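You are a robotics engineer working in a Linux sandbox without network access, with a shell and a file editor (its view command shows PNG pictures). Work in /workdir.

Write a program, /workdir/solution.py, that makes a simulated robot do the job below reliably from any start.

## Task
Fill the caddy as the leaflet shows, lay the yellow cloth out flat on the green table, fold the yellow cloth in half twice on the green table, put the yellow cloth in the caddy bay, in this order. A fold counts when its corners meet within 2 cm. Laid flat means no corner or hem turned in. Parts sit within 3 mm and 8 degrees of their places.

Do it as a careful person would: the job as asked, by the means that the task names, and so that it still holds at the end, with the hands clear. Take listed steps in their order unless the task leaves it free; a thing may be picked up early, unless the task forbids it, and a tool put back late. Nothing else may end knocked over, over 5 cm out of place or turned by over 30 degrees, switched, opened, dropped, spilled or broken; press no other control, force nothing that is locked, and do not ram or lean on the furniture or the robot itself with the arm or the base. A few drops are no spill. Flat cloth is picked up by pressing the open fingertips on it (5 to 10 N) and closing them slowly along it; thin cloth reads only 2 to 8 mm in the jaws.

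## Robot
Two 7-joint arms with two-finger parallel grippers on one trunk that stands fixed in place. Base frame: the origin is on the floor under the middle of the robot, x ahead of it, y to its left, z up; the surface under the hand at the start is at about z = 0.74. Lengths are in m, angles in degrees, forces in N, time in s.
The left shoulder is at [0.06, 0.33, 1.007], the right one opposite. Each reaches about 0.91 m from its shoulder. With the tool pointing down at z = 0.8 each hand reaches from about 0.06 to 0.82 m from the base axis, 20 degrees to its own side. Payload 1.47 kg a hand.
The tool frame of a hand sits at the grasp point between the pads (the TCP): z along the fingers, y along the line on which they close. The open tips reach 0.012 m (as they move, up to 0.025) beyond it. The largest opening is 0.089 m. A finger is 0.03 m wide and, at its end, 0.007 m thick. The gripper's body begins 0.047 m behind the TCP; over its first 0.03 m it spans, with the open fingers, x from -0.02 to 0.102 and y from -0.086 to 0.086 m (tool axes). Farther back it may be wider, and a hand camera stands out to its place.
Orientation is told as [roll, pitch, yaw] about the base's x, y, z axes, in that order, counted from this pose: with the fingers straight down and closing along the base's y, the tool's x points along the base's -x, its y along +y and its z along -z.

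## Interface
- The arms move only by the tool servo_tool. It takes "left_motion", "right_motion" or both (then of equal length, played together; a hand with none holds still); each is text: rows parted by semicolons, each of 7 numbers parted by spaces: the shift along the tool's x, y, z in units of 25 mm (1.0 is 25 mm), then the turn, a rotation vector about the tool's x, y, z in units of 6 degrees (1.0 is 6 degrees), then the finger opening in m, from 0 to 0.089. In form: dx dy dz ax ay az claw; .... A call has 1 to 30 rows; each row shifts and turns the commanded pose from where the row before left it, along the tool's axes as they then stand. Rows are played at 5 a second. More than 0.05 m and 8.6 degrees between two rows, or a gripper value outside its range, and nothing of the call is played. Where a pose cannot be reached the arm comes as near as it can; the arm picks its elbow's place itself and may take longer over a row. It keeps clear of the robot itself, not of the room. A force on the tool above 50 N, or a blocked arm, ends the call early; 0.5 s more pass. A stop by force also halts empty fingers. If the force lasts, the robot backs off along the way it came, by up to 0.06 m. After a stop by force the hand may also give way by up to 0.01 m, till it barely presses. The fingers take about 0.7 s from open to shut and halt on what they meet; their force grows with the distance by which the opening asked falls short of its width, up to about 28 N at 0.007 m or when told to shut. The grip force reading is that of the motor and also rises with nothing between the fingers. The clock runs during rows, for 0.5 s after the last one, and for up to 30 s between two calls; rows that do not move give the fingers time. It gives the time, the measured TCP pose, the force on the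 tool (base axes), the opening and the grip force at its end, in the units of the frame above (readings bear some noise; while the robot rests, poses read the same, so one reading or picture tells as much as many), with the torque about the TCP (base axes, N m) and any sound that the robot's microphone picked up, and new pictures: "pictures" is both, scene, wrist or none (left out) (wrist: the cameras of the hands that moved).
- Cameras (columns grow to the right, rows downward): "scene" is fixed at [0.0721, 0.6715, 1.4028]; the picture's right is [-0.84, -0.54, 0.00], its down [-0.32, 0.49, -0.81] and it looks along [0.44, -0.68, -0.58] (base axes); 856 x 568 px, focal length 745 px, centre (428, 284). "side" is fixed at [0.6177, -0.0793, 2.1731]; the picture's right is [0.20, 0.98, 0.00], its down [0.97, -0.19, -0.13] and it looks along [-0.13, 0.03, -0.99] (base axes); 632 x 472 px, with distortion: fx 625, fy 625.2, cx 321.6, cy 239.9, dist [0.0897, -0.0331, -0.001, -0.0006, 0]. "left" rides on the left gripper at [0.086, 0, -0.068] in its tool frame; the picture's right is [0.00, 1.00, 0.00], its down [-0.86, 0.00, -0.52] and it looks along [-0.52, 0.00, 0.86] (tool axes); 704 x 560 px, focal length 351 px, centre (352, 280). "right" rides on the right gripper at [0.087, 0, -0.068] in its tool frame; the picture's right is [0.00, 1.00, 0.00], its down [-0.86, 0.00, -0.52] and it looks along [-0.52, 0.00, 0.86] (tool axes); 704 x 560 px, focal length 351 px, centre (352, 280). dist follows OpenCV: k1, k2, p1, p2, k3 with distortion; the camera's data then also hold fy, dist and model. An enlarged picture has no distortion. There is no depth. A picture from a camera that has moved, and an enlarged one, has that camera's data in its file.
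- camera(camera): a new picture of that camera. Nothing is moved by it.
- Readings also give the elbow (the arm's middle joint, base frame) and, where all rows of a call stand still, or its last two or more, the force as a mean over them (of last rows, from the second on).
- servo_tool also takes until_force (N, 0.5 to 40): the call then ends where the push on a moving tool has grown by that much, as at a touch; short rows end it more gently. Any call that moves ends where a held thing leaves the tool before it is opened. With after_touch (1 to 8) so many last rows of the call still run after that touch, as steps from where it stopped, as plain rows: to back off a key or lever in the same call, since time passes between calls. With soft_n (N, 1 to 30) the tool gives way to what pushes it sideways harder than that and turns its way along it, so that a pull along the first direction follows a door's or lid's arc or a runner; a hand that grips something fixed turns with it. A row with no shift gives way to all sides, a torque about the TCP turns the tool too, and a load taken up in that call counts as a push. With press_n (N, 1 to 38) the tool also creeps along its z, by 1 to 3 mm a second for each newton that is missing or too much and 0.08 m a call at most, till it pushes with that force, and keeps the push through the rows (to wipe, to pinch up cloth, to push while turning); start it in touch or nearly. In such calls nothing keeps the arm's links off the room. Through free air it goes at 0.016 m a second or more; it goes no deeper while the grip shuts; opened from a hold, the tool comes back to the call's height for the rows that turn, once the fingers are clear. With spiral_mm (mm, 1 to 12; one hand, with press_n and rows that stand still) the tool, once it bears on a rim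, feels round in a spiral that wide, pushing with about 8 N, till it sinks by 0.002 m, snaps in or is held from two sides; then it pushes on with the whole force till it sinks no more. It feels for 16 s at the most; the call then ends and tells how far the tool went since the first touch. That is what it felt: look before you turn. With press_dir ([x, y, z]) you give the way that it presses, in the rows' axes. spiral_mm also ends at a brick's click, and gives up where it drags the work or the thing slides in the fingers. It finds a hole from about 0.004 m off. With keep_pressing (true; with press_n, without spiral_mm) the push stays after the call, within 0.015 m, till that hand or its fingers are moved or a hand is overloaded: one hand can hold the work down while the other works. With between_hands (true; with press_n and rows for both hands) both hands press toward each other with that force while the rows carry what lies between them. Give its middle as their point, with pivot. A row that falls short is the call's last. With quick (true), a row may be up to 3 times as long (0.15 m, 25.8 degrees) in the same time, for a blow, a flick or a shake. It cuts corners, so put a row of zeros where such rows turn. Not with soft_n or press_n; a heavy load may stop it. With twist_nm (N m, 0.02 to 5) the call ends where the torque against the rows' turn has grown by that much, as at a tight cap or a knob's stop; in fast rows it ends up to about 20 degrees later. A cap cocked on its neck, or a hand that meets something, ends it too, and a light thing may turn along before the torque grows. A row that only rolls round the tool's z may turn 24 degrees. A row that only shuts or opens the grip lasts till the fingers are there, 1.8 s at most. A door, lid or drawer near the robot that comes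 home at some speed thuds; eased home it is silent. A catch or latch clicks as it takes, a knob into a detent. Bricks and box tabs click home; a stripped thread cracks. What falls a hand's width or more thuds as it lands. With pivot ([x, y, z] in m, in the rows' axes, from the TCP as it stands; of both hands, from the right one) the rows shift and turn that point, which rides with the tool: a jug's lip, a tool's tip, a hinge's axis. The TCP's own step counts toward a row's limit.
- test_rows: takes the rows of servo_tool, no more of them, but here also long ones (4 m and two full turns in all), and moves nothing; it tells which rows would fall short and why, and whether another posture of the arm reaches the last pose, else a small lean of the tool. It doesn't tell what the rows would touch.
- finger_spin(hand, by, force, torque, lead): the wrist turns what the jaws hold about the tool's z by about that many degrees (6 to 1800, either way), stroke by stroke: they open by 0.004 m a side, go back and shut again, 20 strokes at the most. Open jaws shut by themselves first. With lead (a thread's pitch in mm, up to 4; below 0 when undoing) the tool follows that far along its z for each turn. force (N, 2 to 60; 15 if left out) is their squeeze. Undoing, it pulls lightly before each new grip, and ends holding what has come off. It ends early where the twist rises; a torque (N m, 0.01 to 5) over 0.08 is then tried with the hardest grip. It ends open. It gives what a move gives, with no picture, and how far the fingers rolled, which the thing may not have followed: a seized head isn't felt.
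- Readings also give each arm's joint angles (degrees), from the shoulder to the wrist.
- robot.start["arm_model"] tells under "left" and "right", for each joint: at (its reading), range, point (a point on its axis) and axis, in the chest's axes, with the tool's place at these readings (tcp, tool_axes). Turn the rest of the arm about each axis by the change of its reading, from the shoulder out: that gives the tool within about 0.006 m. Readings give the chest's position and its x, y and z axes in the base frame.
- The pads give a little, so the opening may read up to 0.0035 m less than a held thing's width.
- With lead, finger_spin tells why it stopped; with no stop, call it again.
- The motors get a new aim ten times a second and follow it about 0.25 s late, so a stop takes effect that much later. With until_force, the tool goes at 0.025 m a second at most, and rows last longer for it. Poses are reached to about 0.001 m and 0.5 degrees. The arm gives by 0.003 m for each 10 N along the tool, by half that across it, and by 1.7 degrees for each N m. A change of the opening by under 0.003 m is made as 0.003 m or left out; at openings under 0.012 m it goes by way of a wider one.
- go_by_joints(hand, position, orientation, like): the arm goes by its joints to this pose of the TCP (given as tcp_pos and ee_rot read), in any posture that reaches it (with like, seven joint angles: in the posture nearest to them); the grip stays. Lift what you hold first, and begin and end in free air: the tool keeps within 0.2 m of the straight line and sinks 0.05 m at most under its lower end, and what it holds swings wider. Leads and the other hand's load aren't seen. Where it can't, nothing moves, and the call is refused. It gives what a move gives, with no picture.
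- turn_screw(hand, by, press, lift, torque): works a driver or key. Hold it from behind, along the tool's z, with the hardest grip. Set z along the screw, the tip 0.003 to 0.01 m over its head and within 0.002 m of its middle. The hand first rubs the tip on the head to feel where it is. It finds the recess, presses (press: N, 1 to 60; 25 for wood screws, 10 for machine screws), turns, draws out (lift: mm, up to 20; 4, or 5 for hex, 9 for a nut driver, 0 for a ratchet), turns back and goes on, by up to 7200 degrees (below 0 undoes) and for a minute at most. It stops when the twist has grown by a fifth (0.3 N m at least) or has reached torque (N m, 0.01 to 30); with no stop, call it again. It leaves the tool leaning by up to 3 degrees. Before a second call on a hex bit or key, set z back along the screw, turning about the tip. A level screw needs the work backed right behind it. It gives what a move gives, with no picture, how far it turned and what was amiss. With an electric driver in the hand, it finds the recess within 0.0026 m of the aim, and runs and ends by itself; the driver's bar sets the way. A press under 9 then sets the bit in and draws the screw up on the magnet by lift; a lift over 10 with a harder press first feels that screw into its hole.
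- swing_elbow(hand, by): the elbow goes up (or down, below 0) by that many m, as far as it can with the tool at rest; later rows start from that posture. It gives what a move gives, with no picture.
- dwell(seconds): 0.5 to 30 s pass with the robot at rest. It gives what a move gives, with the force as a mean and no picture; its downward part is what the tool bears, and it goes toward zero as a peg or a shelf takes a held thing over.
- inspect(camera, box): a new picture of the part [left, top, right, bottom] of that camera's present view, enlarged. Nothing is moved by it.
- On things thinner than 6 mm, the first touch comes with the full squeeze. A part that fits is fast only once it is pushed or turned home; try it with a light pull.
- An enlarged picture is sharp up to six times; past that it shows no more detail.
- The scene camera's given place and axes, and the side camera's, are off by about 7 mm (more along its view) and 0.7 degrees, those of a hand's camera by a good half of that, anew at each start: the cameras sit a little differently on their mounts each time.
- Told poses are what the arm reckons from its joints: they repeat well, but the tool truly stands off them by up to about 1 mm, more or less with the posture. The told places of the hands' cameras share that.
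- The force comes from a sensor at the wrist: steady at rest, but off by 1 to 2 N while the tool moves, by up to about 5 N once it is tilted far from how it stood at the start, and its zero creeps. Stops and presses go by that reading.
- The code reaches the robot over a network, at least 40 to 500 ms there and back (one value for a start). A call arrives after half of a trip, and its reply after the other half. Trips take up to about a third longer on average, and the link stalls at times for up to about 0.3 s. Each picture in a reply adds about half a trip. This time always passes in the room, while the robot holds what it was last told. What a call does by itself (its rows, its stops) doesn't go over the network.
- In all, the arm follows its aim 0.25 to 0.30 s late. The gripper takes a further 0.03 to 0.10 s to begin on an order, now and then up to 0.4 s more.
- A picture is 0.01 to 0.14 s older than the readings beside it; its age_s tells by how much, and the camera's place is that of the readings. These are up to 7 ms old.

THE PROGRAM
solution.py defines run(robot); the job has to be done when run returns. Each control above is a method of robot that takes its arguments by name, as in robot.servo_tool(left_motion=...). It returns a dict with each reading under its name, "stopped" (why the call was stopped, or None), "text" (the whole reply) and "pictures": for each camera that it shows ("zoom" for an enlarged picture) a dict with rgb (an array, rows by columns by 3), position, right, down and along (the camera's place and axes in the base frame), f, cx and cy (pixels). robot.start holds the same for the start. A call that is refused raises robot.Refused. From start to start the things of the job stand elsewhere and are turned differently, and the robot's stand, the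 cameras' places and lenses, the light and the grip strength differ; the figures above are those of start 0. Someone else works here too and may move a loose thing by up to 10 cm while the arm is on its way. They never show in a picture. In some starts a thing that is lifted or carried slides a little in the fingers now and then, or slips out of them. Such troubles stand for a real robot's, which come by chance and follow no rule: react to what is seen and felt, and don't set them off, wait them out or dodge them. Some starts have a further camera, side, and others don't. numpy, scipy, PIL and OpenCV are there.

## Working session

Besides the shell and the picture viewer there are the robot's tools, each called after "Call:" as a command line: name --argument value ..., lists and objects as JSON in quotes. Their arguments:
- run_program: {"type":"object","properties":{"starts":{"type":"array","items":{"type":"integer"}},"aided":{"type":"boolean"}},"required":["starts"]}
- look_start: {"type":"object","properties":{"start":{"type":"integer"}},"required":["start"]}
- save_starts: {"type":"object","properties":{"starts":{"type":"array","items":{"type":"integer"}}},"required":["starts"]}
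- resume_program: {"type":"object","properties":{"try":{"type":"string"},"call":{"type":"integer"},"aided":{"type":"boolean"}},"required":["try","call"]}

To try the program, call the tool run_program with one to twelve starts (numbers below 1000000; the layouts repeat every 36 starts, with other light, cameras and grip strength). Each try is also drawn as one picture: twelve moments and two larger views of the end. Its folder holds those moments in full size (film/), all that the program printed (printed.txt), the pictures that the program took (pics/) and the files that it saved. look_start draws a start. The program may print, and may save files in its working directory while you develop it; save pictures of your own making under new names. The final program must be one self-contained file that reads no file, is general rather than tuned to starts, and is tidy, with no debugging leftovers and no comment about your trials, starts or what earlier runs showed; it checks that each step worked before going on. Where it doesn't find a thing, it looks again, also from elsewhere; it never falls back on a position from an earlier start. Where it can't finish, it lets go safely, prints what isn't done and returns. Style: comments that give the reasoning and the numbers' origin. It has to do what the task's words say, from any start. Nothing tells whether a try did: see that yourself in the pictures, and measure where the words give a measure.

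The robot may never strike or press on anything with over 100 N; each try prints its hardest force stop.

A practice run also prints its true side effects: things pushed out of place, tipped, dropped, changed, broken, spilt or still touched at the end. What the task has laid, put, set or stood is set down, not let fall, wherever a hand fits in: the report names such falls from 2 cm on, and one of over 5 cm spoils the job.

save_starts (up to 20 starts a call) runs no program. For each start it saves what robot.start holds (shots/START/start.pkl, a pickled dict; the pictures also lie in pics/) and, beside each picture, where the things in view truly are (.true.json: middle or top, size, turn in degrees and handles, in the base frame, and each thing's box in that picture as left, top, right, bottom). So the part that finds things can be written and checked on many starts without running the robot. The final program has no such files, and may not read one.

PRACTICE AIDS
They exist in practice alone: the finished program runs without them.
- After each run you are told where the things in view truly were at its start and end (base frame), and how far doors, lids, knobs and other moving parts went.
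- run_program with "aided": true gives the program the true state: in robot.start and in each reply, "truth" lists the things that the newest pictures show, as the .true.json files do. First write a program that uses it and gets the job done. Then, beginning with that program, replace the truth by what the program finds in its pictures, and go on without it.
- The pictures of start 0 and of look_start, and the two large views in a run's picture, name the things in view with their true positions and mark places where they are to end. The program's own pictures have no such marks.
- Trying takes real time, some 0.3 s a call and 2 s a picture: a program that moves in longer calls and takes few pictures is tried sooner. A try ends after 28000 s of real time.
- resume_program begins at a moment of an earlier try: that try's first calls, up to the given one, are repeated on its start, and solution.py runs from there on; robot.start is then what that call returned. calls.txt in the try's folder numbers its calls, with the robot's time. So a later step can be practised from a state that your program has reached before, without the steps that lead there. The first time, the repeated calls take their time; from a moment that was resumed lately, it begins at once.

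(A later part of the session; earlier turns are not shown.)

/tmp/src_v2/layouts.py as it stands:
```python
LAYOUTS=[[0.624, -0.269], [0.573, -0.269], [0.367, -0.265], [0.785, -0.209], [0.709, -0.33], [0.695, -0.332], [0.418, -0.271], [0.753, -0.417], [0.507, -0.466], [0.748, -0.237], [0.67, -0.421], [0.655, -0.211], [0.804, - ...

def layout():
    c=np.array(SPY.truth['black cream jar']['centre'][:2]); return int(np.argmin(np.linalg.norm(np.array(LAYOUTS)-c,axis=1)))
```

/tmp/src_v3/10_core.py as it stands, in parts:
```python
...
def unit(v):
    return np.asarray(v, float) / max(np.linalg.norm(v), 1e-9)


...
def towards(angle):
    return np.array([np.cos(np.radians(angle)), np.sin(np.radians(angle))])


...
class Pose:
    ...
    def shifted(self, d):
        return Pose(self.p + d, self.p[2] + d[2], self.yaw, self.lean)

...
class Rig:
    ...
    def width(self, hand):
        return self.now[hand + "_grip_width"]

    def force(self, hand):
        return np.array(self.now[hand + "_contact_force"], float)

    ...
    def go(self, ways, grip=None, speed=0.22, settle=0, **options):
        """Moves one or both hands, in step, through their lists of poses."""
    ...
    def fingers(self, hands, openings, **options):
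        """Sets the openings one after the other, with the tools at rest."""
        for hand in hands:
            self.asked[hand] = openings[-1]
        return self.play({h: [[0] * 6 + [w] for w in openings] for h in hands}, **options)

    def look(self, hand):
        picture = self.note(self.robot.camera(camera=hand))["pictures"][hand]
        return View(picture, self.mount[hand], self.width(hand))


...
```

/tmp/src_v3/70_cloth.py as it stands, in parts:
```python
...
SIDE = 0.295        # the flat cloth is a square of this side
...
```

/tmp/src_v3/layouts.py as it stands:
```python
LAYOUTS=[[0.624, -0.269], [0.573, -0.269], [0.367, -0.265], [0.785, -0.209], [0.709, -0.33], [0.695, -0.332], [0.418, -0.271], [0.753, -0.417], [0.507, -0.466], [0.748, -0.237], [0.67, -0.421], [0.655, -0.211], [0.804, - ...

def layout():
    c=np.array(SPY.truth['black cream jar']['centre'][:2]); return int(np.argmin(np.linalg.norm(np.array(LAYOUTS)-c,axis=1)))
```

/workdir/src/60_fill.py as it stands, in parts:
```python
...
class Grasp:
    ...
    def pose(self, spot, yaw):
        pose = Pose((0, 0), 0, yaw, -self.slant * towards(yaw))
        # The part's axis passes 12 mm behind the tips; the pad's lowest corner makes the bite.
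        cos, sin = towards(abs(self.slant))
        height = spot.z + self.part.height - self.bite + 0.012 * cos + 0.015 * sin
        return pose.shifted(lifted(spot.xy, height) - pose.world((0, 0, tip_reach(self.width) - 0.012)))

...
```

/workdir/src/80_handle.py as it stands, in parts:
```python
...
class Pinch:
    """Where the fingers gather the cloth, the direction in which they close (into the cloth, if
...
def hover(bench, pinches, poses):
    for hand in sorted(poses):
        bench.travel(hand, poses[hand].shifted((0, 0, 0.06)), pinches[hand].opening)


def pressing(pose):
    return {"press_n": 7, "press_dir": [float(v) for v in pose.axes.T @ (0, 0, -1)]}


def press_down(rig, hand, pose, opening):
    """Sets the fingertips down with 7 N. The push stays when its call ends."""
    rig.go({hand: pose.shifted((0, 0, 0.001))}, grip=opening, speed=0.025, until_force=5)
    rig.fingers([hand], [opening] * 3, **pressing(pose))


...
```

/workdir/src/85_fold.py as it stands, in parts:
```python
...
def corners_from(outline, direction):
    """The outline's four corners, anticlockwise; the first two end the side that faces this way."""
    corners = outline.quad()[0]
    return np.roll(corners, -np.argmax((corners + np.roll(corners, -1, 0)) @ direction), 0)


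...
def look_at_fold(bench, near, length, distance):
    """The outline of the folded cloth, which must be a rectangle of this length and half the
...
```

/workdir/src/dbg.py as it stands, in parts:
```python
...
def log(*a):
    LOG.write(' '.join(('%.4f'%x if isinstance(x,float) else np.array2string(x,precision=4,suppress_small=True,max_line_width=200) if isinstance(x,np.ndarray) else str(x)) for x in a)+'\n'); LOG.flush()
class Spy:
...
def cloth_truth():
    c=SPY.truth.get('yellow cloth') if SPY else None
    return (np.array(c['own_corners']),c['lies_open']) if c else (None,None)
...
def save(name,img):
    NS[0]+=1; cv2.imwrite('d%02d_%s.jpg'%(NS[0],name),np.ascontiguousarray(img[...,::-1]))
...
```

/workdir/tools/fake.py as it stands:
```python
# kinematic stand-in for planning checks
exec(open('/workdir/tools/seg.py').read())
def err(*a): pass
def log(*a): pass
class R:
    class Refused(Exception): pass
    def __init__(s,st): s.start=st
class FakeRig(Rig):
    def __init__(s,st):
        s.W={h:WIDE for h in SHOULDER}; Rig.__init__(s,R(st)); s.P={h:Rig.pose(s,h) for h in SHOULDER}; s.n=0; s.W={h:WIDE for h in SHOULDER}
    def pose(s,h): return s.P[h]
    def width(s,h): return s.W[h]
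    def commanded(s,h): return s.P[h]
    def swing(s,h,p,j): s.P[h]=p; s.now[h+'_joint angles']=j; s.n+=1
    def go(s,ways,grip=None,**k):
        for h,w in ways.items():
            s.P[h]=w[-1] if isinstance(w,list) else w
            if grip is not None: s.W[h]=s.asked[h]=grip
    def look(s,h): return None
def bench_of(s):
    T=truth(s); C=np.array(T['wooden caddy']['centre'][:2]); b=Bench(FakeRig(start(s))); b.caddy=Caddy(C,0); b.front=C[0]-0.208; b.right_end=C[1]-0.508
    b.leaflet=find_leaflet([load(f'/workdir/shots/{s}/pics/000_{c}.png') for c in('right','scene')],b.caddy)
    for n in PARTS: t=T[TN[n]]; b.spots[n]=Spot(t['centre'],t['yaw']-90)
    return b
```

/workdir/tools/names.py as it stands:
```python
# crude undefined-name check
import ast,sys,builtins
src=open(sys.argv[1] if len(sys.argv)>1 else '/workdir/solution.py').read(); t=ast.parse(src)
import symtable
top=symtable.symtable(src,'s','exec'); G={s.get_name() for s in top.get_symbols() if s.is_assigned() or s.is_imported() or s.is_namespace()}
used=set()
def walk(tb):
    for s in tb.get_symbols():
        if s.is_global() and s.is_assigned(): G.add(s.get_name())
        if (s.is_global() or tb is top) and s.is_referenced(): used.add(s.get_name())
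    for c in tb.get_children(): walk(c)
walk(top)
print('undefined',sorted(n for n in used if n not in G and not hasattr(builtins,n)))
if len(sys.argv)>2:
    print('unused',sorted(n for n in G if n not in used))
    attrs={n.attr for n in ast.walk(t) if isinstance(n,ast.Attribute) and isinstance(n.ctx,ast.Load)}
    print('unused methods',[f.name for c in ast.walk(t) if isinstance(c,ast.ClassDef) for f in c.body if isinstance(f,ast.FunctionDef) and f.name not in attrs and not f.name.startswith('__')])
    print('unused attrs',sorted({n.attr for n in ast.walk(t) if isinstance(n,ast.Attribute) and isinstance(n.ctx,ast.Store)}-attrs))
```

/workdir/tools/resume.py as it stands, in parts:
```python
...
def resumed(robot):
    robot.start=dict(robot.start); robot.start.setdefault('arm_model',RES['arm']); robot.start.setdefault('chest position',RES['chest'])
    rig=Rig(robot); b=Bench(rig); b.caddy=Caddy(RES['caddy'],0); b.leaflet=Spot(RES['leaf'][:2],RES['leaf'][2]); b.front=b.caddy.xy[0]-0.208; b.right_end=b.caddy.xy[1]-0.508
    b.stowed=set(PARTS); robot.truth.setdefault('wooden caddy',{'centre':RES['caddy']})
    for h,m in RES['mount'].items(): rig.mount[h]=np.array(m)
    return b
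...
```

```bash
cd /workdir; for s in 5 25 30 31 3; do echo == $s; grep -E "^STATE (F2|BAY)|  C held|  C D|GRIP|PRESS|SHUT" runs/035_start$s/log.txt | awk '/STATE F2/{f=1} f' | head -12 | cut -c1-330; ls runs/035_start$s | tr '\n' ' '; echo; done; cat tools/rows.py
```

```text
== 5
STATE F2 0.0217 0.0053 True [0.1481 0.1484 0.1473 0.1446] 3d [0.0143] 2d [0.006] [[0.59, 0.426, 0.743], [0.585, 0.433, 0.741], [0.585, 0.427, 0.754], [0.587, 0.427, 0.741]]
   PRESS left 0.0042 0.0360 -0.0619 8.2000 at 19.3194
   SHUT [('left', 0.0112, 26.5, 7.1)]
   GRIP [('left', 0.0108, 26.6, 0.036, 0.0042, 6)]
  C held [[0.597, 0.197, 0.742], [0.593, 0.205, 0.741], [0.599, 0.188, 0.75], [0.594, 0.198, 0.741]] w 0.0108
  C held [[0.591, 0.036, 0.75], [0.586, 0.039, 0.749], [0.596, 0.018, 0.758], [0.589, 0.035, 0.748]] w 0.0108
STATE BAY 0.0228 0.0057 True [0.1465 0.1485 0.156  0.1532] 3d [0.0301] 2d [0.0295] [[0.591, 0.036, 0.75], [0.586, 0.038, 0.75], [0.598, 0.011, 0.756], [0.589, 0.035, 0.748]]
  C D [[0.592, 0.043, 0.749], [0.587, 0.045, 0.75], [0.6, 0.018, 0.755], [0.59, 0.041, 0.748]]
  C D [[0.592, 0.05, 0.75], [0.587, 0.052, 0.75], [0.601, 0.026, 0.755], [0.59, 0.048, 0.748]]
STATE BAY 0.0227 0.0070 True [0.1476 0.1478 0.1538 0.1549] 3d [0.0299] 2d [0.0295] [[0.593, 0.049, 0.75], [0.588, 0.051, 0.75], [0.602, 0.025, 0.755], [0.591, 0.047, 0.748]]
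calls.txt d01_drag.jpg d02_lift.jpg d03_smooth.jpg d04_lift.jpg d05_smooth.jpg d06_smooth.jpg d07_lift.jpg d08_lift.jpg d09_smooth.jpg d10_smooth.jpg d11_flat.jpg d12_carry.jpg d13_fold.jpg d14_fold.jpg d15_carry.jpg d16_held.jpg d17_held.jpg d18_fold.jpg d19_carry.jpg d20_held.jpg d21_held.jpg d22_bay.jpg d23_bay.jpg film film.png log.txt pics printed.txt solution.py 
== 25
STATE F2 0.0223 0.0043 True [0.1485 0.1482 0.155  0.1465] 3d [0.0134] 2d [0.0032] [[0.59, 0.333, 0.746], [0.588, 0.326, 0.741], [0.587, 0.329, 0.754], [0.588, 0.336, 0.746]]
   PRESS right 0.0042 0.0360 0.2381 7.1000 at 24.1440
   SHUT [('right', 0.011, 21.2, 6.1)]
   GRIP [('right', 0.011, 20.7, 0.036, 0.0042, 6)]
STATE BAY 0.0233 0.0070 True [0.1478 0.1492 0.16   0.1557] 3d [0.0275] 2d [0.0266] [[0.593, -0.057, 0.754], [0.592, -0.064, 0.748], [0.6, -0.082, 0.762], [0.591, -0.057, 0.755]]
calls.txt d01_drag.jpg d02_lift.jpg d03_lift.jpg d04_smooth.jpg d05_flat.jpg d06_carry.jpg d07_fold.jpg d08_fold.jpg d09_carry.jpg d10_held.jpg d11_held.jpg d12_fold.jpg d13_carry.jpg d14_bay.jpg film film.png log.txt pics printed.txt solution.py 
== 30
STATE F2 0.0219 0.0026 True [0.1465 0.1477 0.1501 0.1468] 3d [0.0102] 2d [0.0022] [[0.488, 0.426, 0.745], [0.489, 0.421, 0.743], [0.487, 0.422, 0.753], [0.488, 0.426, 0.748]]
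   PRESS left 0.0042 0.0360 0.1381 8.5000 at 18.9440
   SHUT [('left', 0.0059, 9.8, 10.1)]
   GRIP [('left', 0.0028, 28.4, 0.036, 0.0042, 6)]
  C held [[0.492, 0.205, 0.746], [0.493, 0.2, 0.744], [0.498, 0.187, 0.753], [0.492, 0.205, 0.751]] w 0.0028
  C held [[0.488, 0.033, 0.757], [0.488, 0.033, 0.754], [0.497, 0.012, 0.761], [0.486, 0.034, 0.76]] w 0.0028
STATE BAY 0.0230 0.0105 True [0.1459 0.1461 0.1595 0.1574] 3d [0.0286] 2d [0.0286] [[0.488, 0.034, 0.757], [0.488, 0.033, 0.755], [0.498, 0.008, 0.76], [0.486, 0.034, 0.76]]
  C D [[0.488, 0.042, 0.756], [0.488, 0.041, 0.754], [0.5, 0.017, 0.758], [0.486, 0.043, 0.758]]
  C D [[0.488, 0.049, 0.756], [0.488, 0.048, 0.754], [0.5, 0.025, 0.758], [0.485, 0.05, 0.757]]
STATE BAY 0.0231 0.0112 True [0.1462 0.147  0.1574 0.1589] 3d [0.0292] 2d [0.0292] [[0.488, 0.049, 0.755], [0.488, 0.047, 0.753], [0.501, 0.024, 0.758], [0.486, 0.049, 0.757]]
calls.txt d01_drag.jpg d02_lift.jpg d03_lift.jpg d04_lift.jpg d05_smooth.jpg d06_smooth.jpg d07_smooth.jpg d08_lift.jpg d09_smooth.jpg d10_flat.jpg d11_carry.jpg d12_fold.jpg d13_fold.jpg d14_carry.jpg d15_held.jpg d16_held.jpg d17_fold.jpg d18_carry.jpg d19_held.jpg d20_held.jpg d21_bay.jpg d22_bay.jpg film film.png log.txt pics printed.txt solution.py 
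== 31
STATE F2 0.0220 0.0069 True [0.1444 0.1489 0.151  0.1496] 3d [0.0154] 2d [0.0064] [[0.635, 0.419, 0.741], [0.636, 0.417, 0.751], [0.63, 0.422, 0.753], [0.63, 0.423, 0.755]]
   PRESS left 0.0042 0.0360 0.0381 7.4000 at 3.9405
   SHUT [('left', 0.0109, 25.2, 6.1)]
   GRIP [('left', 0.0109, 24.5, 0.036, 0.0042, 6)]
  C held [[0.641, 0.205, 0.741], [0.643, 0.204, 0.751], [0.636, 0.208, 0.753], [0.639, 0.201, 0.753]] w 0.0109
  C held [[0.638, 0.035, 0.747], [0.637, 0.035, 0.76], [0.632, 0.037, 0.764], [0.638, 0.025, 0.759]] w 0.0109
STATE BAY 0.0229 0.0053 True [0.1466 0.1488 0.1559 0.1539] 3d [0.0217] 2d [0.0192] [[0.638, 0.036, 0.747], [0.637, 0.035, 0.76], [0.632, 0.035, 0.764], [0.641, 0.017, 0.757]]
  C D [[0.639, 0.042, 0.747], [0.638, 0.042, 0.759], [0.632, 0.043, 0.762], [0.642, 0.024, 0.757]]
  C D [[0.64, 0.048, 0.747], [0.638, 0.048, 0.759], [0.633, 0.049, 0.762], [0.644, 0.031, 0.757]]
STATE BAY 0.0229 0.0055 True [0.146  0.1508 0.1557 0.1538] 3d [0.0214] 2d [0.0206] [[0.64, 0.048, 0.747], [0.639, 0.048, 0.759], [0.634, 0.049, 0.762], [0.644, 0.031, 0.756]]
   PRESS left 0.0000 0.0400 3.7591 6.2000 at 9.7135
   SHUT [('left', 0.0087, 26.2, 6.8)]
calls.txt d01_drag.jpg d02_lift.jpg d03_lift.jpg d04_smooth.jpg d05_flat.jpg d06_carry.jpg d07_fold.jpg d08_fold.jpg d09_carry.jpg d10_held.jpg d11_held.jpg d12_fold.jpg d13_carry.jpg d14_held.jpg d15_held.jpg d16_bay.jpg d17_bay.jpg d18_drag.jpg d19_drag.jpg d20_lift.jpg d21_smooth.jpg d22_lift.jpg d23_smooth.jpg d24_lift.jpg d25_smooth.jpg d26_lift.jpg film film.png log.txt pics printed.txt solution.py 
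== 3
STATE F2 0.0226 0.0049 True [0.1449 0.1477 0.1576 0.1532] 3d [0.0295] 2d [0.0291] [[0.52, 0.513, 0.751], [0.51, 0.537, 0.741], [0.512, 0.541, 0.746], [0.514, 0.532, 0.747]]
   PRESS left 0.0042 0.0360 0.1381 9.0000 at 8.3891
   SHUT [('left', 0.0108, 28.0, 4.4)]
   GRIP [('left', 0.0108, 27.3, 0.036, 0.0042, 6)]
  C held [[0.545, 0.287, 0.748], [0.533, 0.322, 0.741], [0.535, 0.326, 0.745], [0.536, 0.306, 0.745]] w 0.0108
  C held [[0.549, 0.103, 0.755], [0.534, 0.151, 0.747], [0.536, 0.153, 0.752], [0.538, 0.127, 0.753]] w 0.0108
STATE BAY 0.0254 0.0108 True [0.1614 0.1515 0.1747 0.1544] 3d [0.0606] 2d [0.0606] [[0.55, 0.094, 0.752], [0.534, 0.151, 0.747], [0.536, 0.153, 0.752], [0.537, 0.125, 0.753]]
   PRESS left 0.0000 0.0400 3.3591 6.4000 at -14.1134
   SHUT [('left', 0.0028, 7.0, 6.8)]
   GRIP [('left', 0.0028, 6.4, 0.04, 0.0, 9)]
   PRESS right 0.0015 0.0360 0.4470 6.4000 at 23.2617
   PRESS left 0.0015 0.0360 0.6055 9.2000 at 6.2185
calls.txt d01_drag.jpg d02_lift.jpg d03_lift.jpg d04_drag.jpg d05_lift.jpg d06_smooth.jpg d07_lift.jpg d08_smooth.jpg d09_flat.jpg d10_carry.jpg d11_fold.jpg d12_fold.jpg d13_carry.jpg d14_held.jpg d15_held.jpg d16_fold.jpg d17_carry.jpg d18_held.jpg d19_held.jpg d20_bay.jpg d21_drag.jpg d22_lift.jpg d23_smooth.jpg d24_smooth.jpg film film.png log.txt pics printed.txt solution.py 
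import sys,glob,cv2,numpy as np
# rows.py out run width starts...
out,run,w=sys.argv[1],sys.argv[2],int(sys.argv[3]); R=[]
for s in sys.argv[4:]:
    fs=sorted(glob.glob(f'/workdir/runs/{run}_start{s}/d*.jpg')); t=[]
    for f in fs:
        im=cv2.imread(f); im=cv2.resize(im,(w,int(w*0.774)),interpolation=cv2.INTER_AREA); cv2.putText(im,s+' '+f.split('/')[-1][1:-4],(3,14),0,0.5,(0,255,255),1); t.append(im)
    n=1900//w
    for i in range(0,len(t),n): R.append(np.hstack(t[i:i+n]))
W=max(r.shape[1] for r in R); cv2.imwrite(out,np.vstack([np.pad(r,((0,2),(0,W-r.shape[1]),(0,0))) for r in R]))
```

```bash
cd /workdir && cat > tools/grid.py <<'E'
import sys,cv2,numpy as np
# grid.py out width cols files...
out,w,n=sys.argv[1],int(sys.argv[2]),int(sys.argv[3]); t=[]
for f in sys.argv[4:]:
    im=cv2.imread(f); im=cv2.resize(im,(w,int(w*0.78)),interpolation=cv2.INTER_AREA); cv2.putText(im,f.split('start')[-1][:-4],(3,14),0,0.5,(0,255,255),1); t.append(im)
R=[np.hstack(t[i:i+n]) for i in range(0,len(t),n)]; W=max(r.shape[1] for r in R)
cv2.imwrite(out,np.vstack([np.pad(r,((0,2),(0,W-r.shape[1]),(0,0))) for r in R]))
E
python3 tools/grid.py v/a.jpg 480 4 runs/035_start5/d{18,20,21,22}* runs/035_start30/d{17,19,20,21}* runs/035_start31/d{12,14,15,16}*
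```

```text
(no output)
```

View /workdir/v/a.jpg

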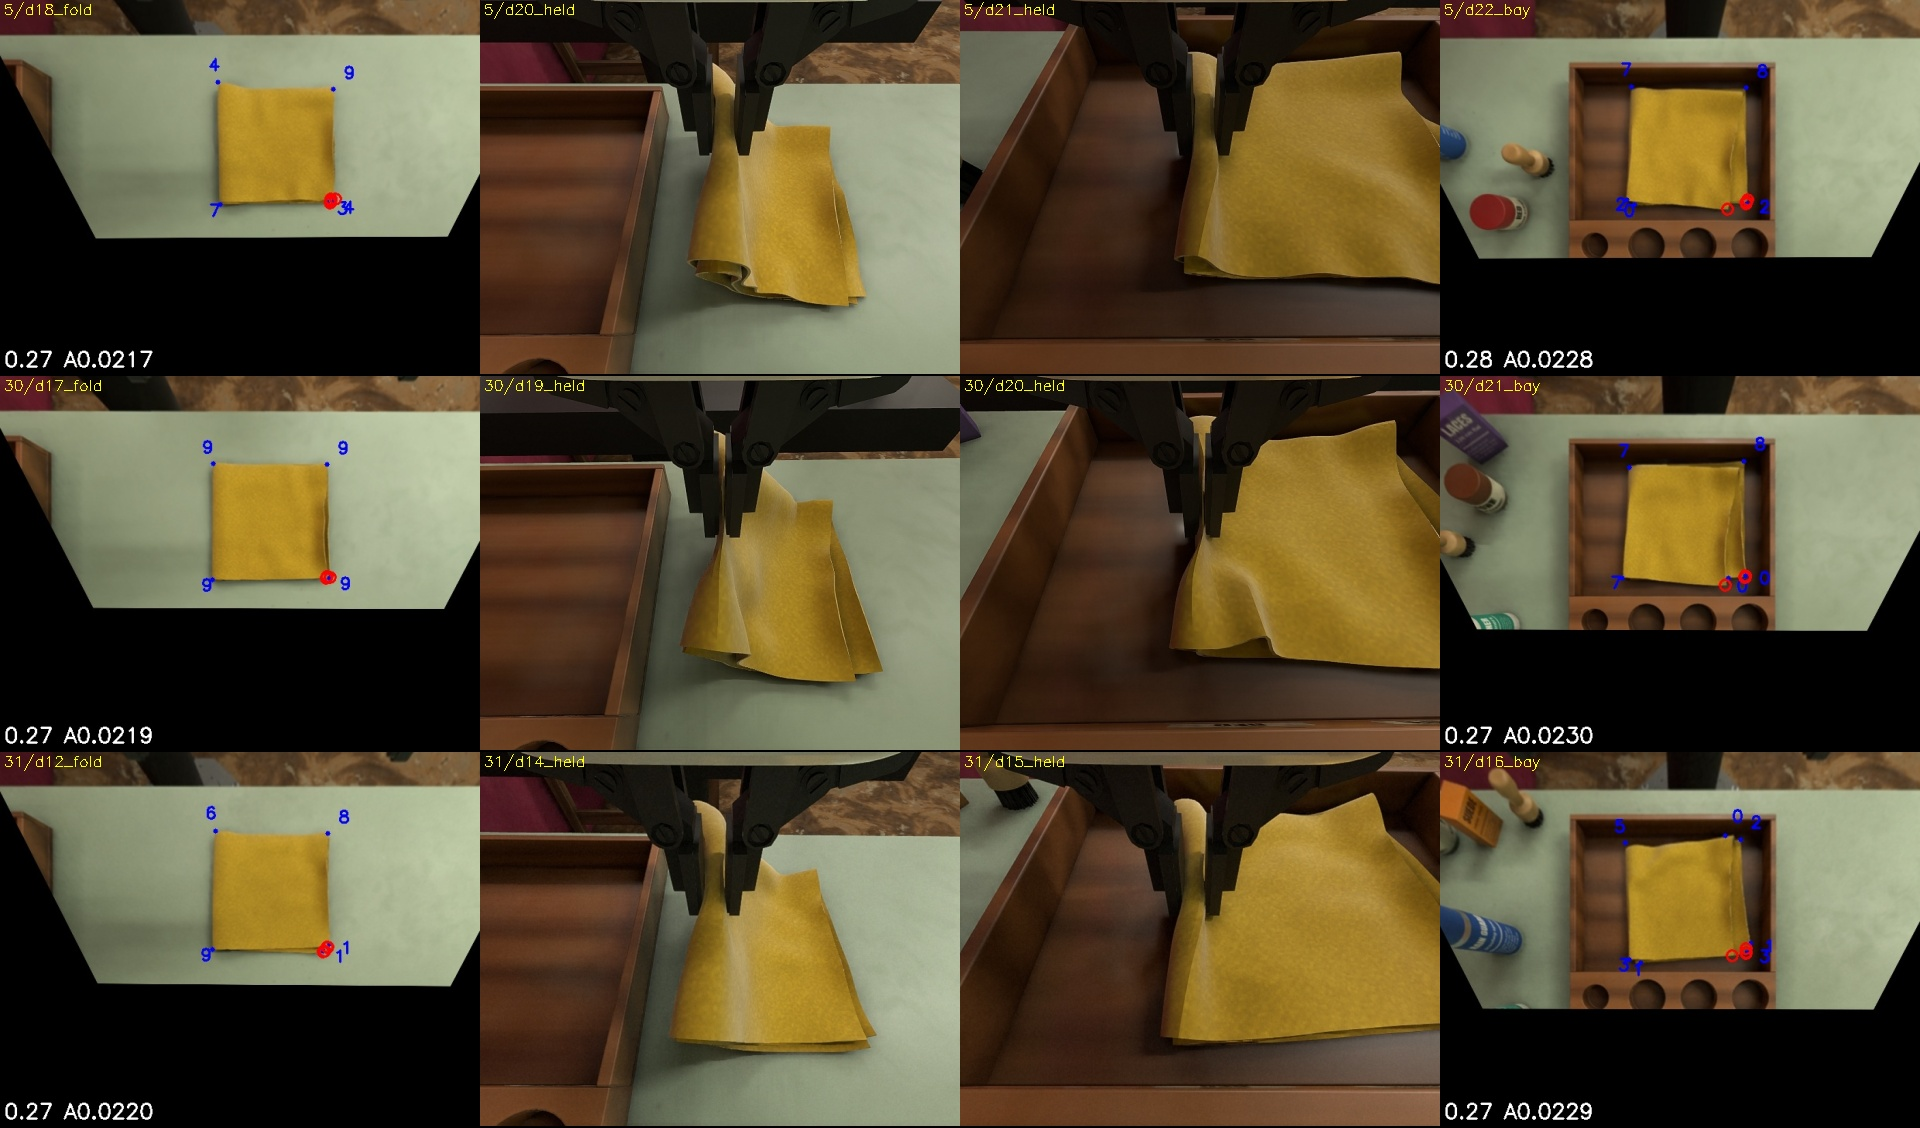

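```bash
cd /workdir && for s in 0 1 3 5 14 19 22 25 30 31 32; do echo -n "$s: "; grep -B1 -E "^STATE (F1|F2)" runs/035_start$s/log.txt | grep -E "^  #" | awk '{printf "%s@%s ",$1,$2}'; echo; done; for s in 14 32 3 0 19 1; do echo == $s; awk '/^STATE F1/{n++} n>=2' runs/035_start$s/log.txt | grep -E "^STATE F2|  C held|GRIP|PRESS|SHUT"  | head -6 | cut -c1-250; done; ls runs/035_start14 runs/035_start32 runs/035_start3 | grep -E "held|:" | tr '\n' ' '
```

```text
0: #244@453.3 #266@488.1 #286@522.0 
1: #340@552.8 #362@582.8 #382@612.8 
3: #268@478.6 #290@510.9 #310@539.4 
5: #328@626.0 #350@660.1 #370@690.3 
14: #121@191.7 #143@222.1 #163@252.3 #450@757.1 #472@786.1 #492@816.0 
19: #143@253.8 #165@286.8 #185@320.2 #385@697.2 #407@730.0 #427@764.0 
22: #187@352.2 #212@400.3 #232@432.5 
25: #161@272.2 #183@305.9 #203@331.9 
30: #288@487.3 #310@519.5 #330@547.0 
31: #164@291.2 #186@324.6 #206@357.8 
32: #165@295.1 #187@327.9 #207@355.8 
== 14
   PRESS left 0.0017 0.0500 1.0216 8.7000 at -11.4718
   SHUT [('left', 0.0099, 27.5, 6.4)]
   GRIP [('left', 0.0097, 26.5, 0.05, 0.0017, 2)]
  C held [[0.539, 0.478, 0.746], [0.54, 0.475, 0.741], [0.543, 0.191, 0.76], [0.527, 0.301, 0.824]] w 0.0097
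  C held [[0.539, 0.478, 0.747], [0.54, 0.476, 0.741], [0.574, 0.299, 0.741], [0.529, 0.408, 0.751]] w 0.0097
STATE F2 0.0278 0.0206 True [0.1436 0.1888 0.2352 0.1379] 3d [0.1892] 2d [0.1882] [[0.544, 0.513, 0.746], [0.544, 0.51, 0.741], [0.561, 0.328, 0.741], [0.532, 0.514, 0.76]]
== 32
   PRESS left 0.0023 0.0500 0.4930 7.4000 at 5.3746
   SHUT [('left', 0.0101, 25.3, 5.9)]
   GRIP [('left', 0.0101, 24.5, 0.05, 0.0023, 2)]
  C held [[0.638, 0.467, 0.741], [0.64, 0.46, 0.754], [0.626, 0.294, 0.816], [0.656, 0.237, 0.743]] w 0.0071
  C held [[0.638, 0.468, 0.741], [0.64, 0.462, 0.754], [0.628, 0.399, 0.747], [0.648, 0.268, 0.741]] w 0.0071
STATE F2 0.0272 0.0189 True [0.1439 0.1577 0.2278 0.153 ] 3d [0.2024] 2d [0.2022] [[0.638, 0.469, 0.741], [0.641, 0.464, 0.747], [0.625, 0.482, 0.75], [0.647, 0.281, 0.741]]
== 3
   PRESS left 0.0021 0.0430 0.7306 8.1000 at -10.1325
   SHUT [('left', 0.0092, 28.5, 6.5)]
   GRIP [('left', 0.0088, 25.9, 0.043, 0.0021, 2)]
  C held [[0.517, 0.359, 0.834], [0.511, 0.535, 0.741], [0.513, 0.539, 0.745], [0.519, 0.365, 0.825]] w 0.0084
  C held [[0.49, 0.488, 0.786], [0.51, 0.537, 0.741], [0.512, 0.541, 0.745], [0.51, 0.484, 0.774]] w 0.0084
STATE F2 0.0226 0.0049 True [0.1449 0.1477 0.1576 0.1532] 3d [0.0295] 2d [0.0291] [[0.52, 0.513, 0.751], [0.51, 0.537, 0.741], [0.512, 0.541, 0.746], [0.514, 0.532, 0.747]]
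== 0
   PRESS left 0.0023 0.0500 0.8930 7.2000 at 11.5950
   SHUT [('left', 0.0055, 5.5, 6.4)]
   GRIP [('left', 0.0032, 27.9, 0.05, 0.0023, 2)]
  C held [[0.49, 0.466, 0.745], [0.488, 0.46, 0.754], [0.479, 0.308, 0.825], [0.469, 0.302, 0.814]] w 0.0032
  C held [[0.489, 0.466, 0.745], [0.49, 0.46, 0.751], [0.481, 0.41, 0.757], [0.473, 0.403, 0.749]] w 0.0032
STATE F2 0.0224 0.0105 True [0.1457 0.1438 0.1562 0.153 ] 3d [0.0273] 2d [0.0175] [[0.49, 0.466, 0.745], [0.491, 0.461, 0.749], [0.483, 0.478, 0.744], [0.479, 0.461, 0.765]]
== 19
   PRESS left 0.0021 0.0430 0.3306 8.2000 at 9.6712
   SHUT [('left', 0.0076, 12.2, 6.7)]
   GRIP [('left', 0.0063, 10.0, 0.043, 0.0021, 2)]
  C held [[0.541, 0.444, 0.742], [0.538, 0.443, 0.741], [0.533, 0.28, 0.828], [0.533, 0.279, 0.84]] w 0.0063
  C held [[0.54, 0.447, 0.742], [0.537, 0.446, 0.741], [0.534, 0.39, 0.753], [0.533, 0.389, 0.767]] w 0.0063
STATE F2 0.0215 0.0022 True [0.1459 0.1473 0.1465 0.1464] 3d [0.015] 2d [0.0054] [[0.54, 0.447, 0.742], [0.537, 0.446, 0.741], [0.539, 0.441, 0.755], [0.539, 0.447, 0.75]]
== 1
   PRESS left 0.0020 0.0360 0.3262 8.8000 at -6.3382
   SHUT [('left', 0.0031, 12.5, 7.6)]
   GRIP [('left', 0.0028, 11.7, 0.036, 0.002, 3)]
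  C held [[0.408, 0.543, 0.752], [0.408, 0.542, 0.748], [0.396, 0.395, 0.854], [0.387, 0.42, 0.866]] w 0.0028
  C held [[0.408, 0.544, 0.752], [0.408, 0.544, 0.748], [0.386, 0.503, 0.773], [0.387, 0.526, 0.79]] w 0.0031
STATE F2 0.0218 0.0056 True [0.1493 0.1473 0.1446 0.1476] 3d [0.028] 2d [0.0214] [[0.413, 0.545, 0.748], [0.411, 0.544, 0.745], [0.394, 0.557, 0.763], [0.405, 0.56, 0.744]]
runs/035_start14: d09_held.jpg d10_held.jpg d26_held.jpg d27_held.jpg runs/035_start3: d14_held.jpg d15_held.jpg d18_held.jpg d19_held.jpg runs/035_start32: d11_held.jpg d12_held.jpg 
```

```bash
cd /workdir && python3 tools/grid.py v/a.jpg 470 4 runs/035_start14/d{09,10,26,27}* runs/035_start32/d{11,12}* runs/035_start3/d{14,15}* $(ls runs/035_start0/*held* | head -2)  $(ls runs/035_start19/*held* | head -2); cat tools/resume.py; cat /tmp/res.py; cat tools/build.sh
```

```text
# resume.py run -> src snippet with what a resumed try needs
import sys,re,pickle,numpy as np
exec(open('/workdir/tools/fake.py').read())
run=sys.argv[1]; s=int(run.split('start')[1])%36; st=start(s); b=bench_of(s); T=open(f'/workdir/runs/{run}/log.txt').read()
m={h:[float(x) for x in g.split()] for h,g in re.findall(r'CAL (\w+) \[[^]]*\] \S+ \S+ \[([^]]*)\]',T)}
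import json
print('RES=',json.loads(json.dumps(dict(arm=st['arm_model'],chest=st['chest position'],mount=m,caddy=list(b.caddy.xy),leaf=[*b.leaflet.xy,b.leaflet.angle]),default=lambda a:np.array(a).tolist())))
print('''
def resumed(robot):
    robot.start=dict(robot.start); robot.start.setdefault('arm_model',RES['arm']); robot.start.setdefault('chest position',RES['chest'])
    rig=Rig(robot); b=Bench(rig); b.caddy=Caddy(RES['caddy'],0); b.leaflet=Spot(RES['leaf'][:2],RES['leaf'][2]); b.front=b.caddy.xy[0]-0.208; b.right_end=b.caddy.xy[1]-0.508
    b.stowed=set(PARTS); robot.truth.setdefault('wooden caddy',{'centre':RES['caddy']})
    for h,m in RES['mount'].items(): rig.mount[h]=np.array(m)
    return b
''')
RES= {'arm': {'left': {'at': [31.82, -6.18, -2.64, 116.17, -0.3, 69.93, -150.65], 'range': [[-175.0, 175.0], [-116.0, 118.0], [-175.0, 175.0], [-3.0, 181.0], [-175.0, 175.0], [-95.0, 178.0], [-175.0, 175.0]], 'point': [[0.06, 0.33, 0.0], [0.06, 0.33, 0.0], [0.0332, 0.3466, 0.2913], [0.0788, 0.3212, 0.2969], [0.3828, 0.151, 0.2526], [0.3828, 0.151, 0.2526], [0.4491, 0.1138, 0.1557]], 'axis': [[0.0, 0.0, -1.0], [0.5272, 0.8497, 0.0], [0.0914, -0.0567, -0.9942], [0.4878, 0.8729, -0.0049], [-0.8194, 0.4599, 0.3421], [0.4894, 0.872, 0.0], [-0.001, 0.0005, 1.0]], 'slides': [False, False, False, False, False, False, False], 'tcp': [0.4493, 0.1137, 0.0059], 'tool_axes': [[-1.0, -0.0008, -0.001], [-0.0008, 1.0, -0.0005], [0.001, -0.0005, -1.0]]}, 'right': {'at': [75.81, -40.12, -43.03, 123.91, -26.19, 88.07, -138.88], 'range': [[-175.0, 175.0], [-116.0, 118.0], [-175.0, 175.0], [-3.0, 181.0], [-175.0, 175.0], [-95.0, 178.0], [-175.0, 175.0]], 'point': [[0.06, -0.33, 0.0], [0.06, -0.33, 0.0], [0.0137, -0.513, 0.2241], [0.0556, -0.4934, 0.2488], [0.3372, -0.2915, 0.3061], [0.3372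, -0.2915, 0.3061], [0.3942, -0.2416, 0.209]], 'axis': [[0.0, 0.0, 1.0], [-0.9695, 0.2452, 0.0], [-0.158, -0.6247, 0.7647], [-0.5808, 0.6851, 0.4397], [0.7509, 0.6594, -0.0357], [-0.6599, 0.7514, -0.0016], [-0.0004, -0.0025, -1.0]], 'slides': [False, False, False, False, False, False, False], 'tcp': [0.3942, -0.242, 0.0592], 'tool_axes': [[-1.0, -0.003, 0.0005], [-0.003, 1.0, -0.0025], [-0.0004, -0.0025, -1.0]]}}, 'chest': [0.0, 0.0, 1.007], 'mount': {'left': [0.0007, -0.0023, 0.0031, -0.004, -0.0031, -0.0027]}, 'caddy': [0.48, -0.06], 'leaf': [0.7324999999999999, -0.15, 3.75]}

def resumed(robot):
    robot.start=dict(robot.start); robot.start.setdefault('arm_model',RES['arm']); robot.start.setdefault('chest position',RES['chest'])
    rig=Rig(robot); b=Bench(rig); b.caddy=Caddy(RES['caddy'],0); b.leaflet=Spot(RES['leaf'][:2],RES['leaf'][2]); b.front=b.caddy.xy[0]-0.208; b.right_end=b.caddy.xy[1]-0.508
    b.stowed=set(PARTS); robot.truth.setdefault('wooden caddy',{'centre':RES['caddy']})
    for h,m in RES['mount'].items(): rig.mount[h]=np.array(m)
    return b

#!/bin/bash
cd /workdir; cat src/[1-8]*.py src/dbg.py src/layouts.py $1 > solution.py; python3 -c "import ast;ast.parse(open('solution.py').read())"
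```

View /workdir/v/a.jpg

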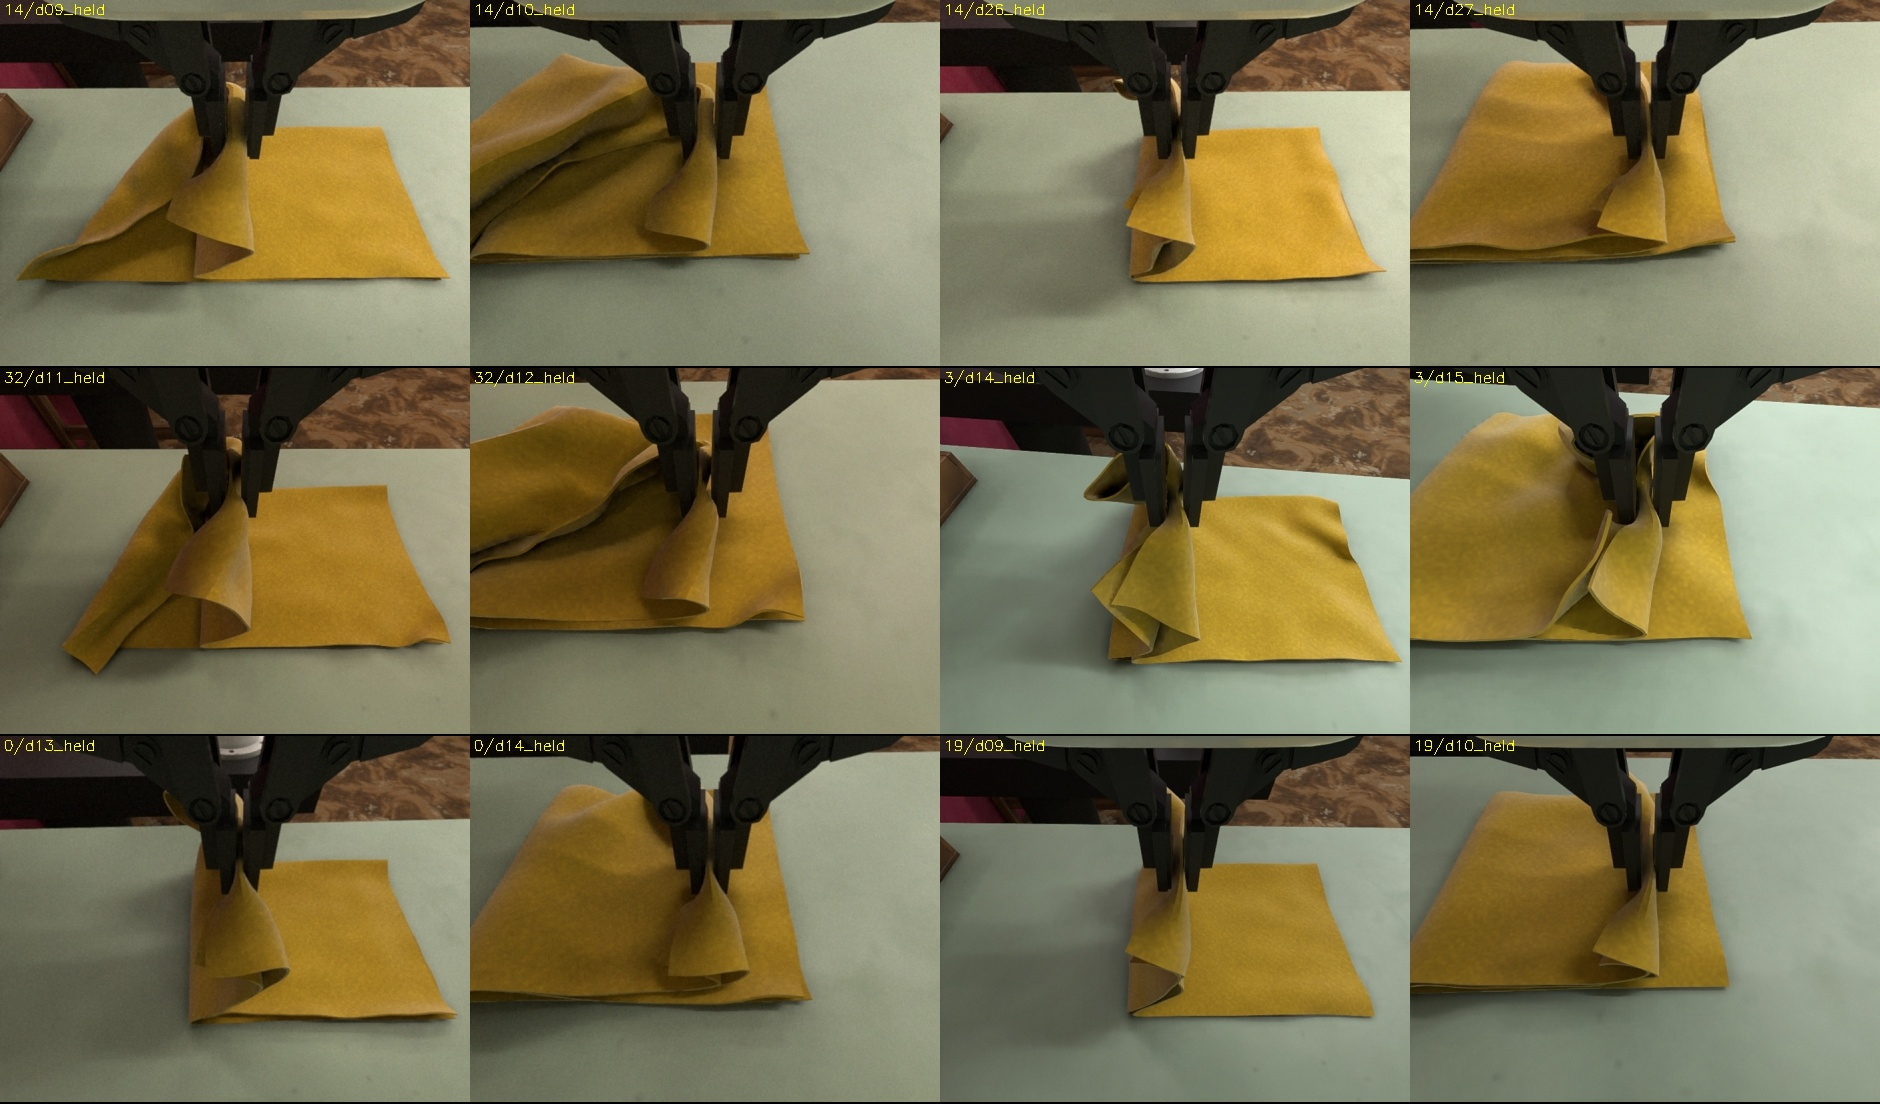

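```bash
cd /workdir && python3 tools/resume.py 035_start14 > /tmp/res14.py && cat > /tmp/e.py <<'E'
def C(bench,tag,hand='left'):
    v=bench.rig.look(hand); save(tag,v.rgb[::-1,::-1]); c=cloth_truth()[0]; log('  C',tag,c.round(3).tolist()); return c
def run(robot):
    global SPY
    SPY=robot=Spy(robot); bench=resumed(robot); rig=bench.rig
    near=np.array([bench.front+0.135,bench.caddy.xy[1]+0.335])
    o=look_at_fold(bench,near,SIDE,0.4); a,b,c,d=corners_from(o,towards(-90)); log(a,b,c,d)
    ex,ey=unit(b-a),unit(d-a)
    # slide test
    p=Pinch(a+0.074*ex+0.148*ey,ey,0.08); pose=p.pose(bench,'left',180); hover(bench,{'left':p},{'left':pose}); c0=C(bench,'s0')
    rig.go({'left':pose.shifted((0,0,0.015))}); press_down(rig,'left',pose,0.08)
    for dx in(0.03,-0.03):
        rig.go({'left':rig.pose('left').shifted((dx,0,0))},speed=0.03,**{**pressing(pose),'press_n':5}); c1=C(bench,'s1'); print('slide',np.round(1000*(c1-c0)[:,:2]).tolist(),rig.force('left'))
    rig.go({'left':rig.pose('left').shifted((0,0,0.04))})
    for (u,v,F,W,slow) in ((0.12,0.04,15,0.05,1),(0.12,0.255,28,0.05,1),(0.12,0.11,15,0.05,0),(0.12,0.185,28,0.05,0),(0.06,0.05,7,0.07,1),(0.06,0.245,18,0.07,1)):
        p=Pinch(a+u*ex+v*ey,ey,W); pose=p.pose(bench,'left',180); hover(bench,{'left':p},{'left':pose})
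        rig.go({'left':pose.shifted((0,0,0.015))}); press_down(rig,'left',pose,W); P={**pressing(pose),'press_n':F}
        rig.fingers(['left'],[W]*3,**P)
        if slow: rig.fingers(['left'],list(np.arange(W,0.0119,-0.004)),**P)
        w0=rig.width('left'); rig.fingers(['left'],[0.0]); w1=rig.width('left'); f=rig.force('left')[2]
        rig.go({'left':[rig.pose('left').shifted((0,0,up)) for up in(0.004,0.004,0.04)]},speed=0.05); rig.aim['left']=None
        print(F,W,slow,'w %.1f %.1f %.1f F%.0f'%(1000*w0,1000*w1,1000*rig.width('left'),f)); C(bench,'up')
        rig.go({'left':pose.shifted((0,0,0.008))},speed=0.05); rig.fingers(['left'],list(np.linspace(0.014,W+0.01,8))); rig.go({'left':pose.shifted((0,0,0.06))})
E
cat /tmp/res14.py /tmp/e.py > /tmp/ee.py; tools/build.sh /tmp/ee.py; python3 tools/names.py; sed -n 140,146p runs/035_start14/calls.txt | cut -c1-150
```

```text
undefined ['F2', 'LEAST', 'ROUNDS']
140 219.0 s servo_tool
141 220.5 s go_by_joints
142 222.1 s servo_tool
143 222.1 s camera
144 223.4 s servo_tool
145 225.0 s go_by_joints
146 225.0 s camera
```

Call:
resume_program --try "035_start14" --call 143 --aided true

```text
start 14: the program ran to its end; ended at 420 s after 90 calls; force stops 1, the hardest at 50 N; side effects: none; picture: runs/036_start14/film.png
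truly, at the start (base frame, m): black cream jar middle [0.661, -0.271, 0.765], turned -38.0 degrees; brown cream jar middle [0.631, -0.355, 0.765], turned -106.0 degrees; red cream jar middle [0.378, -0.352, 0.765], turned 23.0 degrees; round dauber middle [0.471, -0.246, 0.775], turned -168.0 degrees; small cleaner bottle middle [0.373, -0.243, 0.796], turned -170.0 degrees; proofing spray can middle [0.726, -0.138, 0.801], turned -99.0 degrees; suede rubber pack middle [0.566, -0.211, 0.77], turned 170.0 degrees; lace pack middle [0.468, -0.309, 0.776], turned -11.0 degrees; yellow cloth middle [0.538, 0.337, 0.759], its own corners [[0.616, 0.367, 0.744], [0.564, 0.304, 0.741], [0.577, 0.262, 0.744], [0.477, 0.453, 0.741]], 21% lying open; green table top [0.67, 0.13, 0.74], turned -90.0 degrees; caddy bay top [0.472, -0.01, 0.746], turned -90.0 degrees; wooden caddy middle [0.53, -0.01, 0.758], turned -90.0 degrees
truly, at the end (base frame, m): black cream jar middle [0.661, -0.271, 0.765], turned -38.0 degrees; brown cream jar middle [0.631, -0.355, 0.765], turned -106.0 degrees; red cream jar middle [0.378, -0.352, 0.765], turned 23.0 degrees; round dauber middle [0.471, -0.246, 0.775], turned -168.0 degrees; small cleaner bottle middle [0.373, -0.243, 0.796], turned -170.0 degrees; proofing spray can middle [0.726, -0.138, 0.801], turned -99.0 degrees; suede rubber pack middle [0.566, -0.211, 0.77], turned 170.0 degrees; lace pack middle [0.468, -0.309, 0.776], turned -11.0 degrees; yellow cloth middle [0.489, 0.35, 0.745], its own corners [[0.565, 0.473, 0.742], [0.574, 0.464, 0.741], [0.538, 0.208, 0.741], [0.541, 0.21, 0.745]], 44% lying open; green table top [0.67, 0.13, 0.74], turned -90.0 degrees; caddy bay top [0.472, -0.01, 0.746], turned -90.0 degrees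; wooden caddy middle [0.53, -0.01, 0.758], turned -90.0 degrees
F1 4/6 (4) slide [[29.0, 0.0], [29.0, 0.0], [29.0, -1.0], [28.0, 0.0]] [-2.1 -0.3  5.2]
slide [[4.0, -2.0], [3.0, -2.0], [4.0, 0.0], [3.0, 1.0]] [1.2 0.  4.5]
15 0.05 1 w 15.3 4.3 4.3 F16
28 0.05 1 w 17.2 4.3 4.3 F6
15 0.05 0 w 51.2 10.8 9.9 F18
28 0.05 0 w 53.2 2.8 2.4 F29
7 0.07 1 w 14.0 4.8 4.1 F6
18 0.07 1 w 75.6 75.6 3.6 F18
```

```bash
cd /workdir; python3 tools/grid.py v/a.jpg 620 3 runs/036_start14/d*up*; grep -E "  C " runs/036_start14/log.txt | cut -c1-200
```

```text
  C s0 [[0.539, 0.481, 0.746], [0.54, 0.477, 0.741], [0.539, 0.181, 0.742], [0.542, 0.183, 0.742]]
  C s1 [[0.568, 0.481, 0.746], [0.569, 0.477, 0.741], [0.568, 0.18, 0.741], [0.57, 0.183, 0.741]]
  C s1 [[0.543, 0.479, 0.746], [0.543, 0.475, 0.741], [0.543, 0.181, 0.742], [0.545, 0.184, 0.742]]
  C up [[0.553, 0.455, 0.746], [0.553, 0.453, 0.741], [0.542, 0.216, 0.744], [0.541, 0.205, 0.772]]
  C up [[0.557, 0.453, 0.786], [0.555, 0.453, 0.78], [0.55, 0.2, 0.741], [0.554, 0.206, 0.747]]
  C up [[0.572, 0.455, 0.75], [0.568, 0.449, 0.742], [0.555, 0.215, 0.741], [0.562, 0.232, 0.744]]
  C up [[0.579, 0.443, 0.746], [0.574, 0.447, 0.741], [0.554, 0.209, 0.741], [0.559, 0.22, 0.745]]
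  C up [[0.577, 0.455, 0.747], [0.573, 0.458, 0.741], [0.521, 0.182, 0.741], [0.515, 0.186, 0.748]]
  C up [[0.55, 0.485, 0.741], [0.567, 0.468, 0.741], [0.538, 0.208, 0.741], [0.541, 0.21, 0.745]]
```

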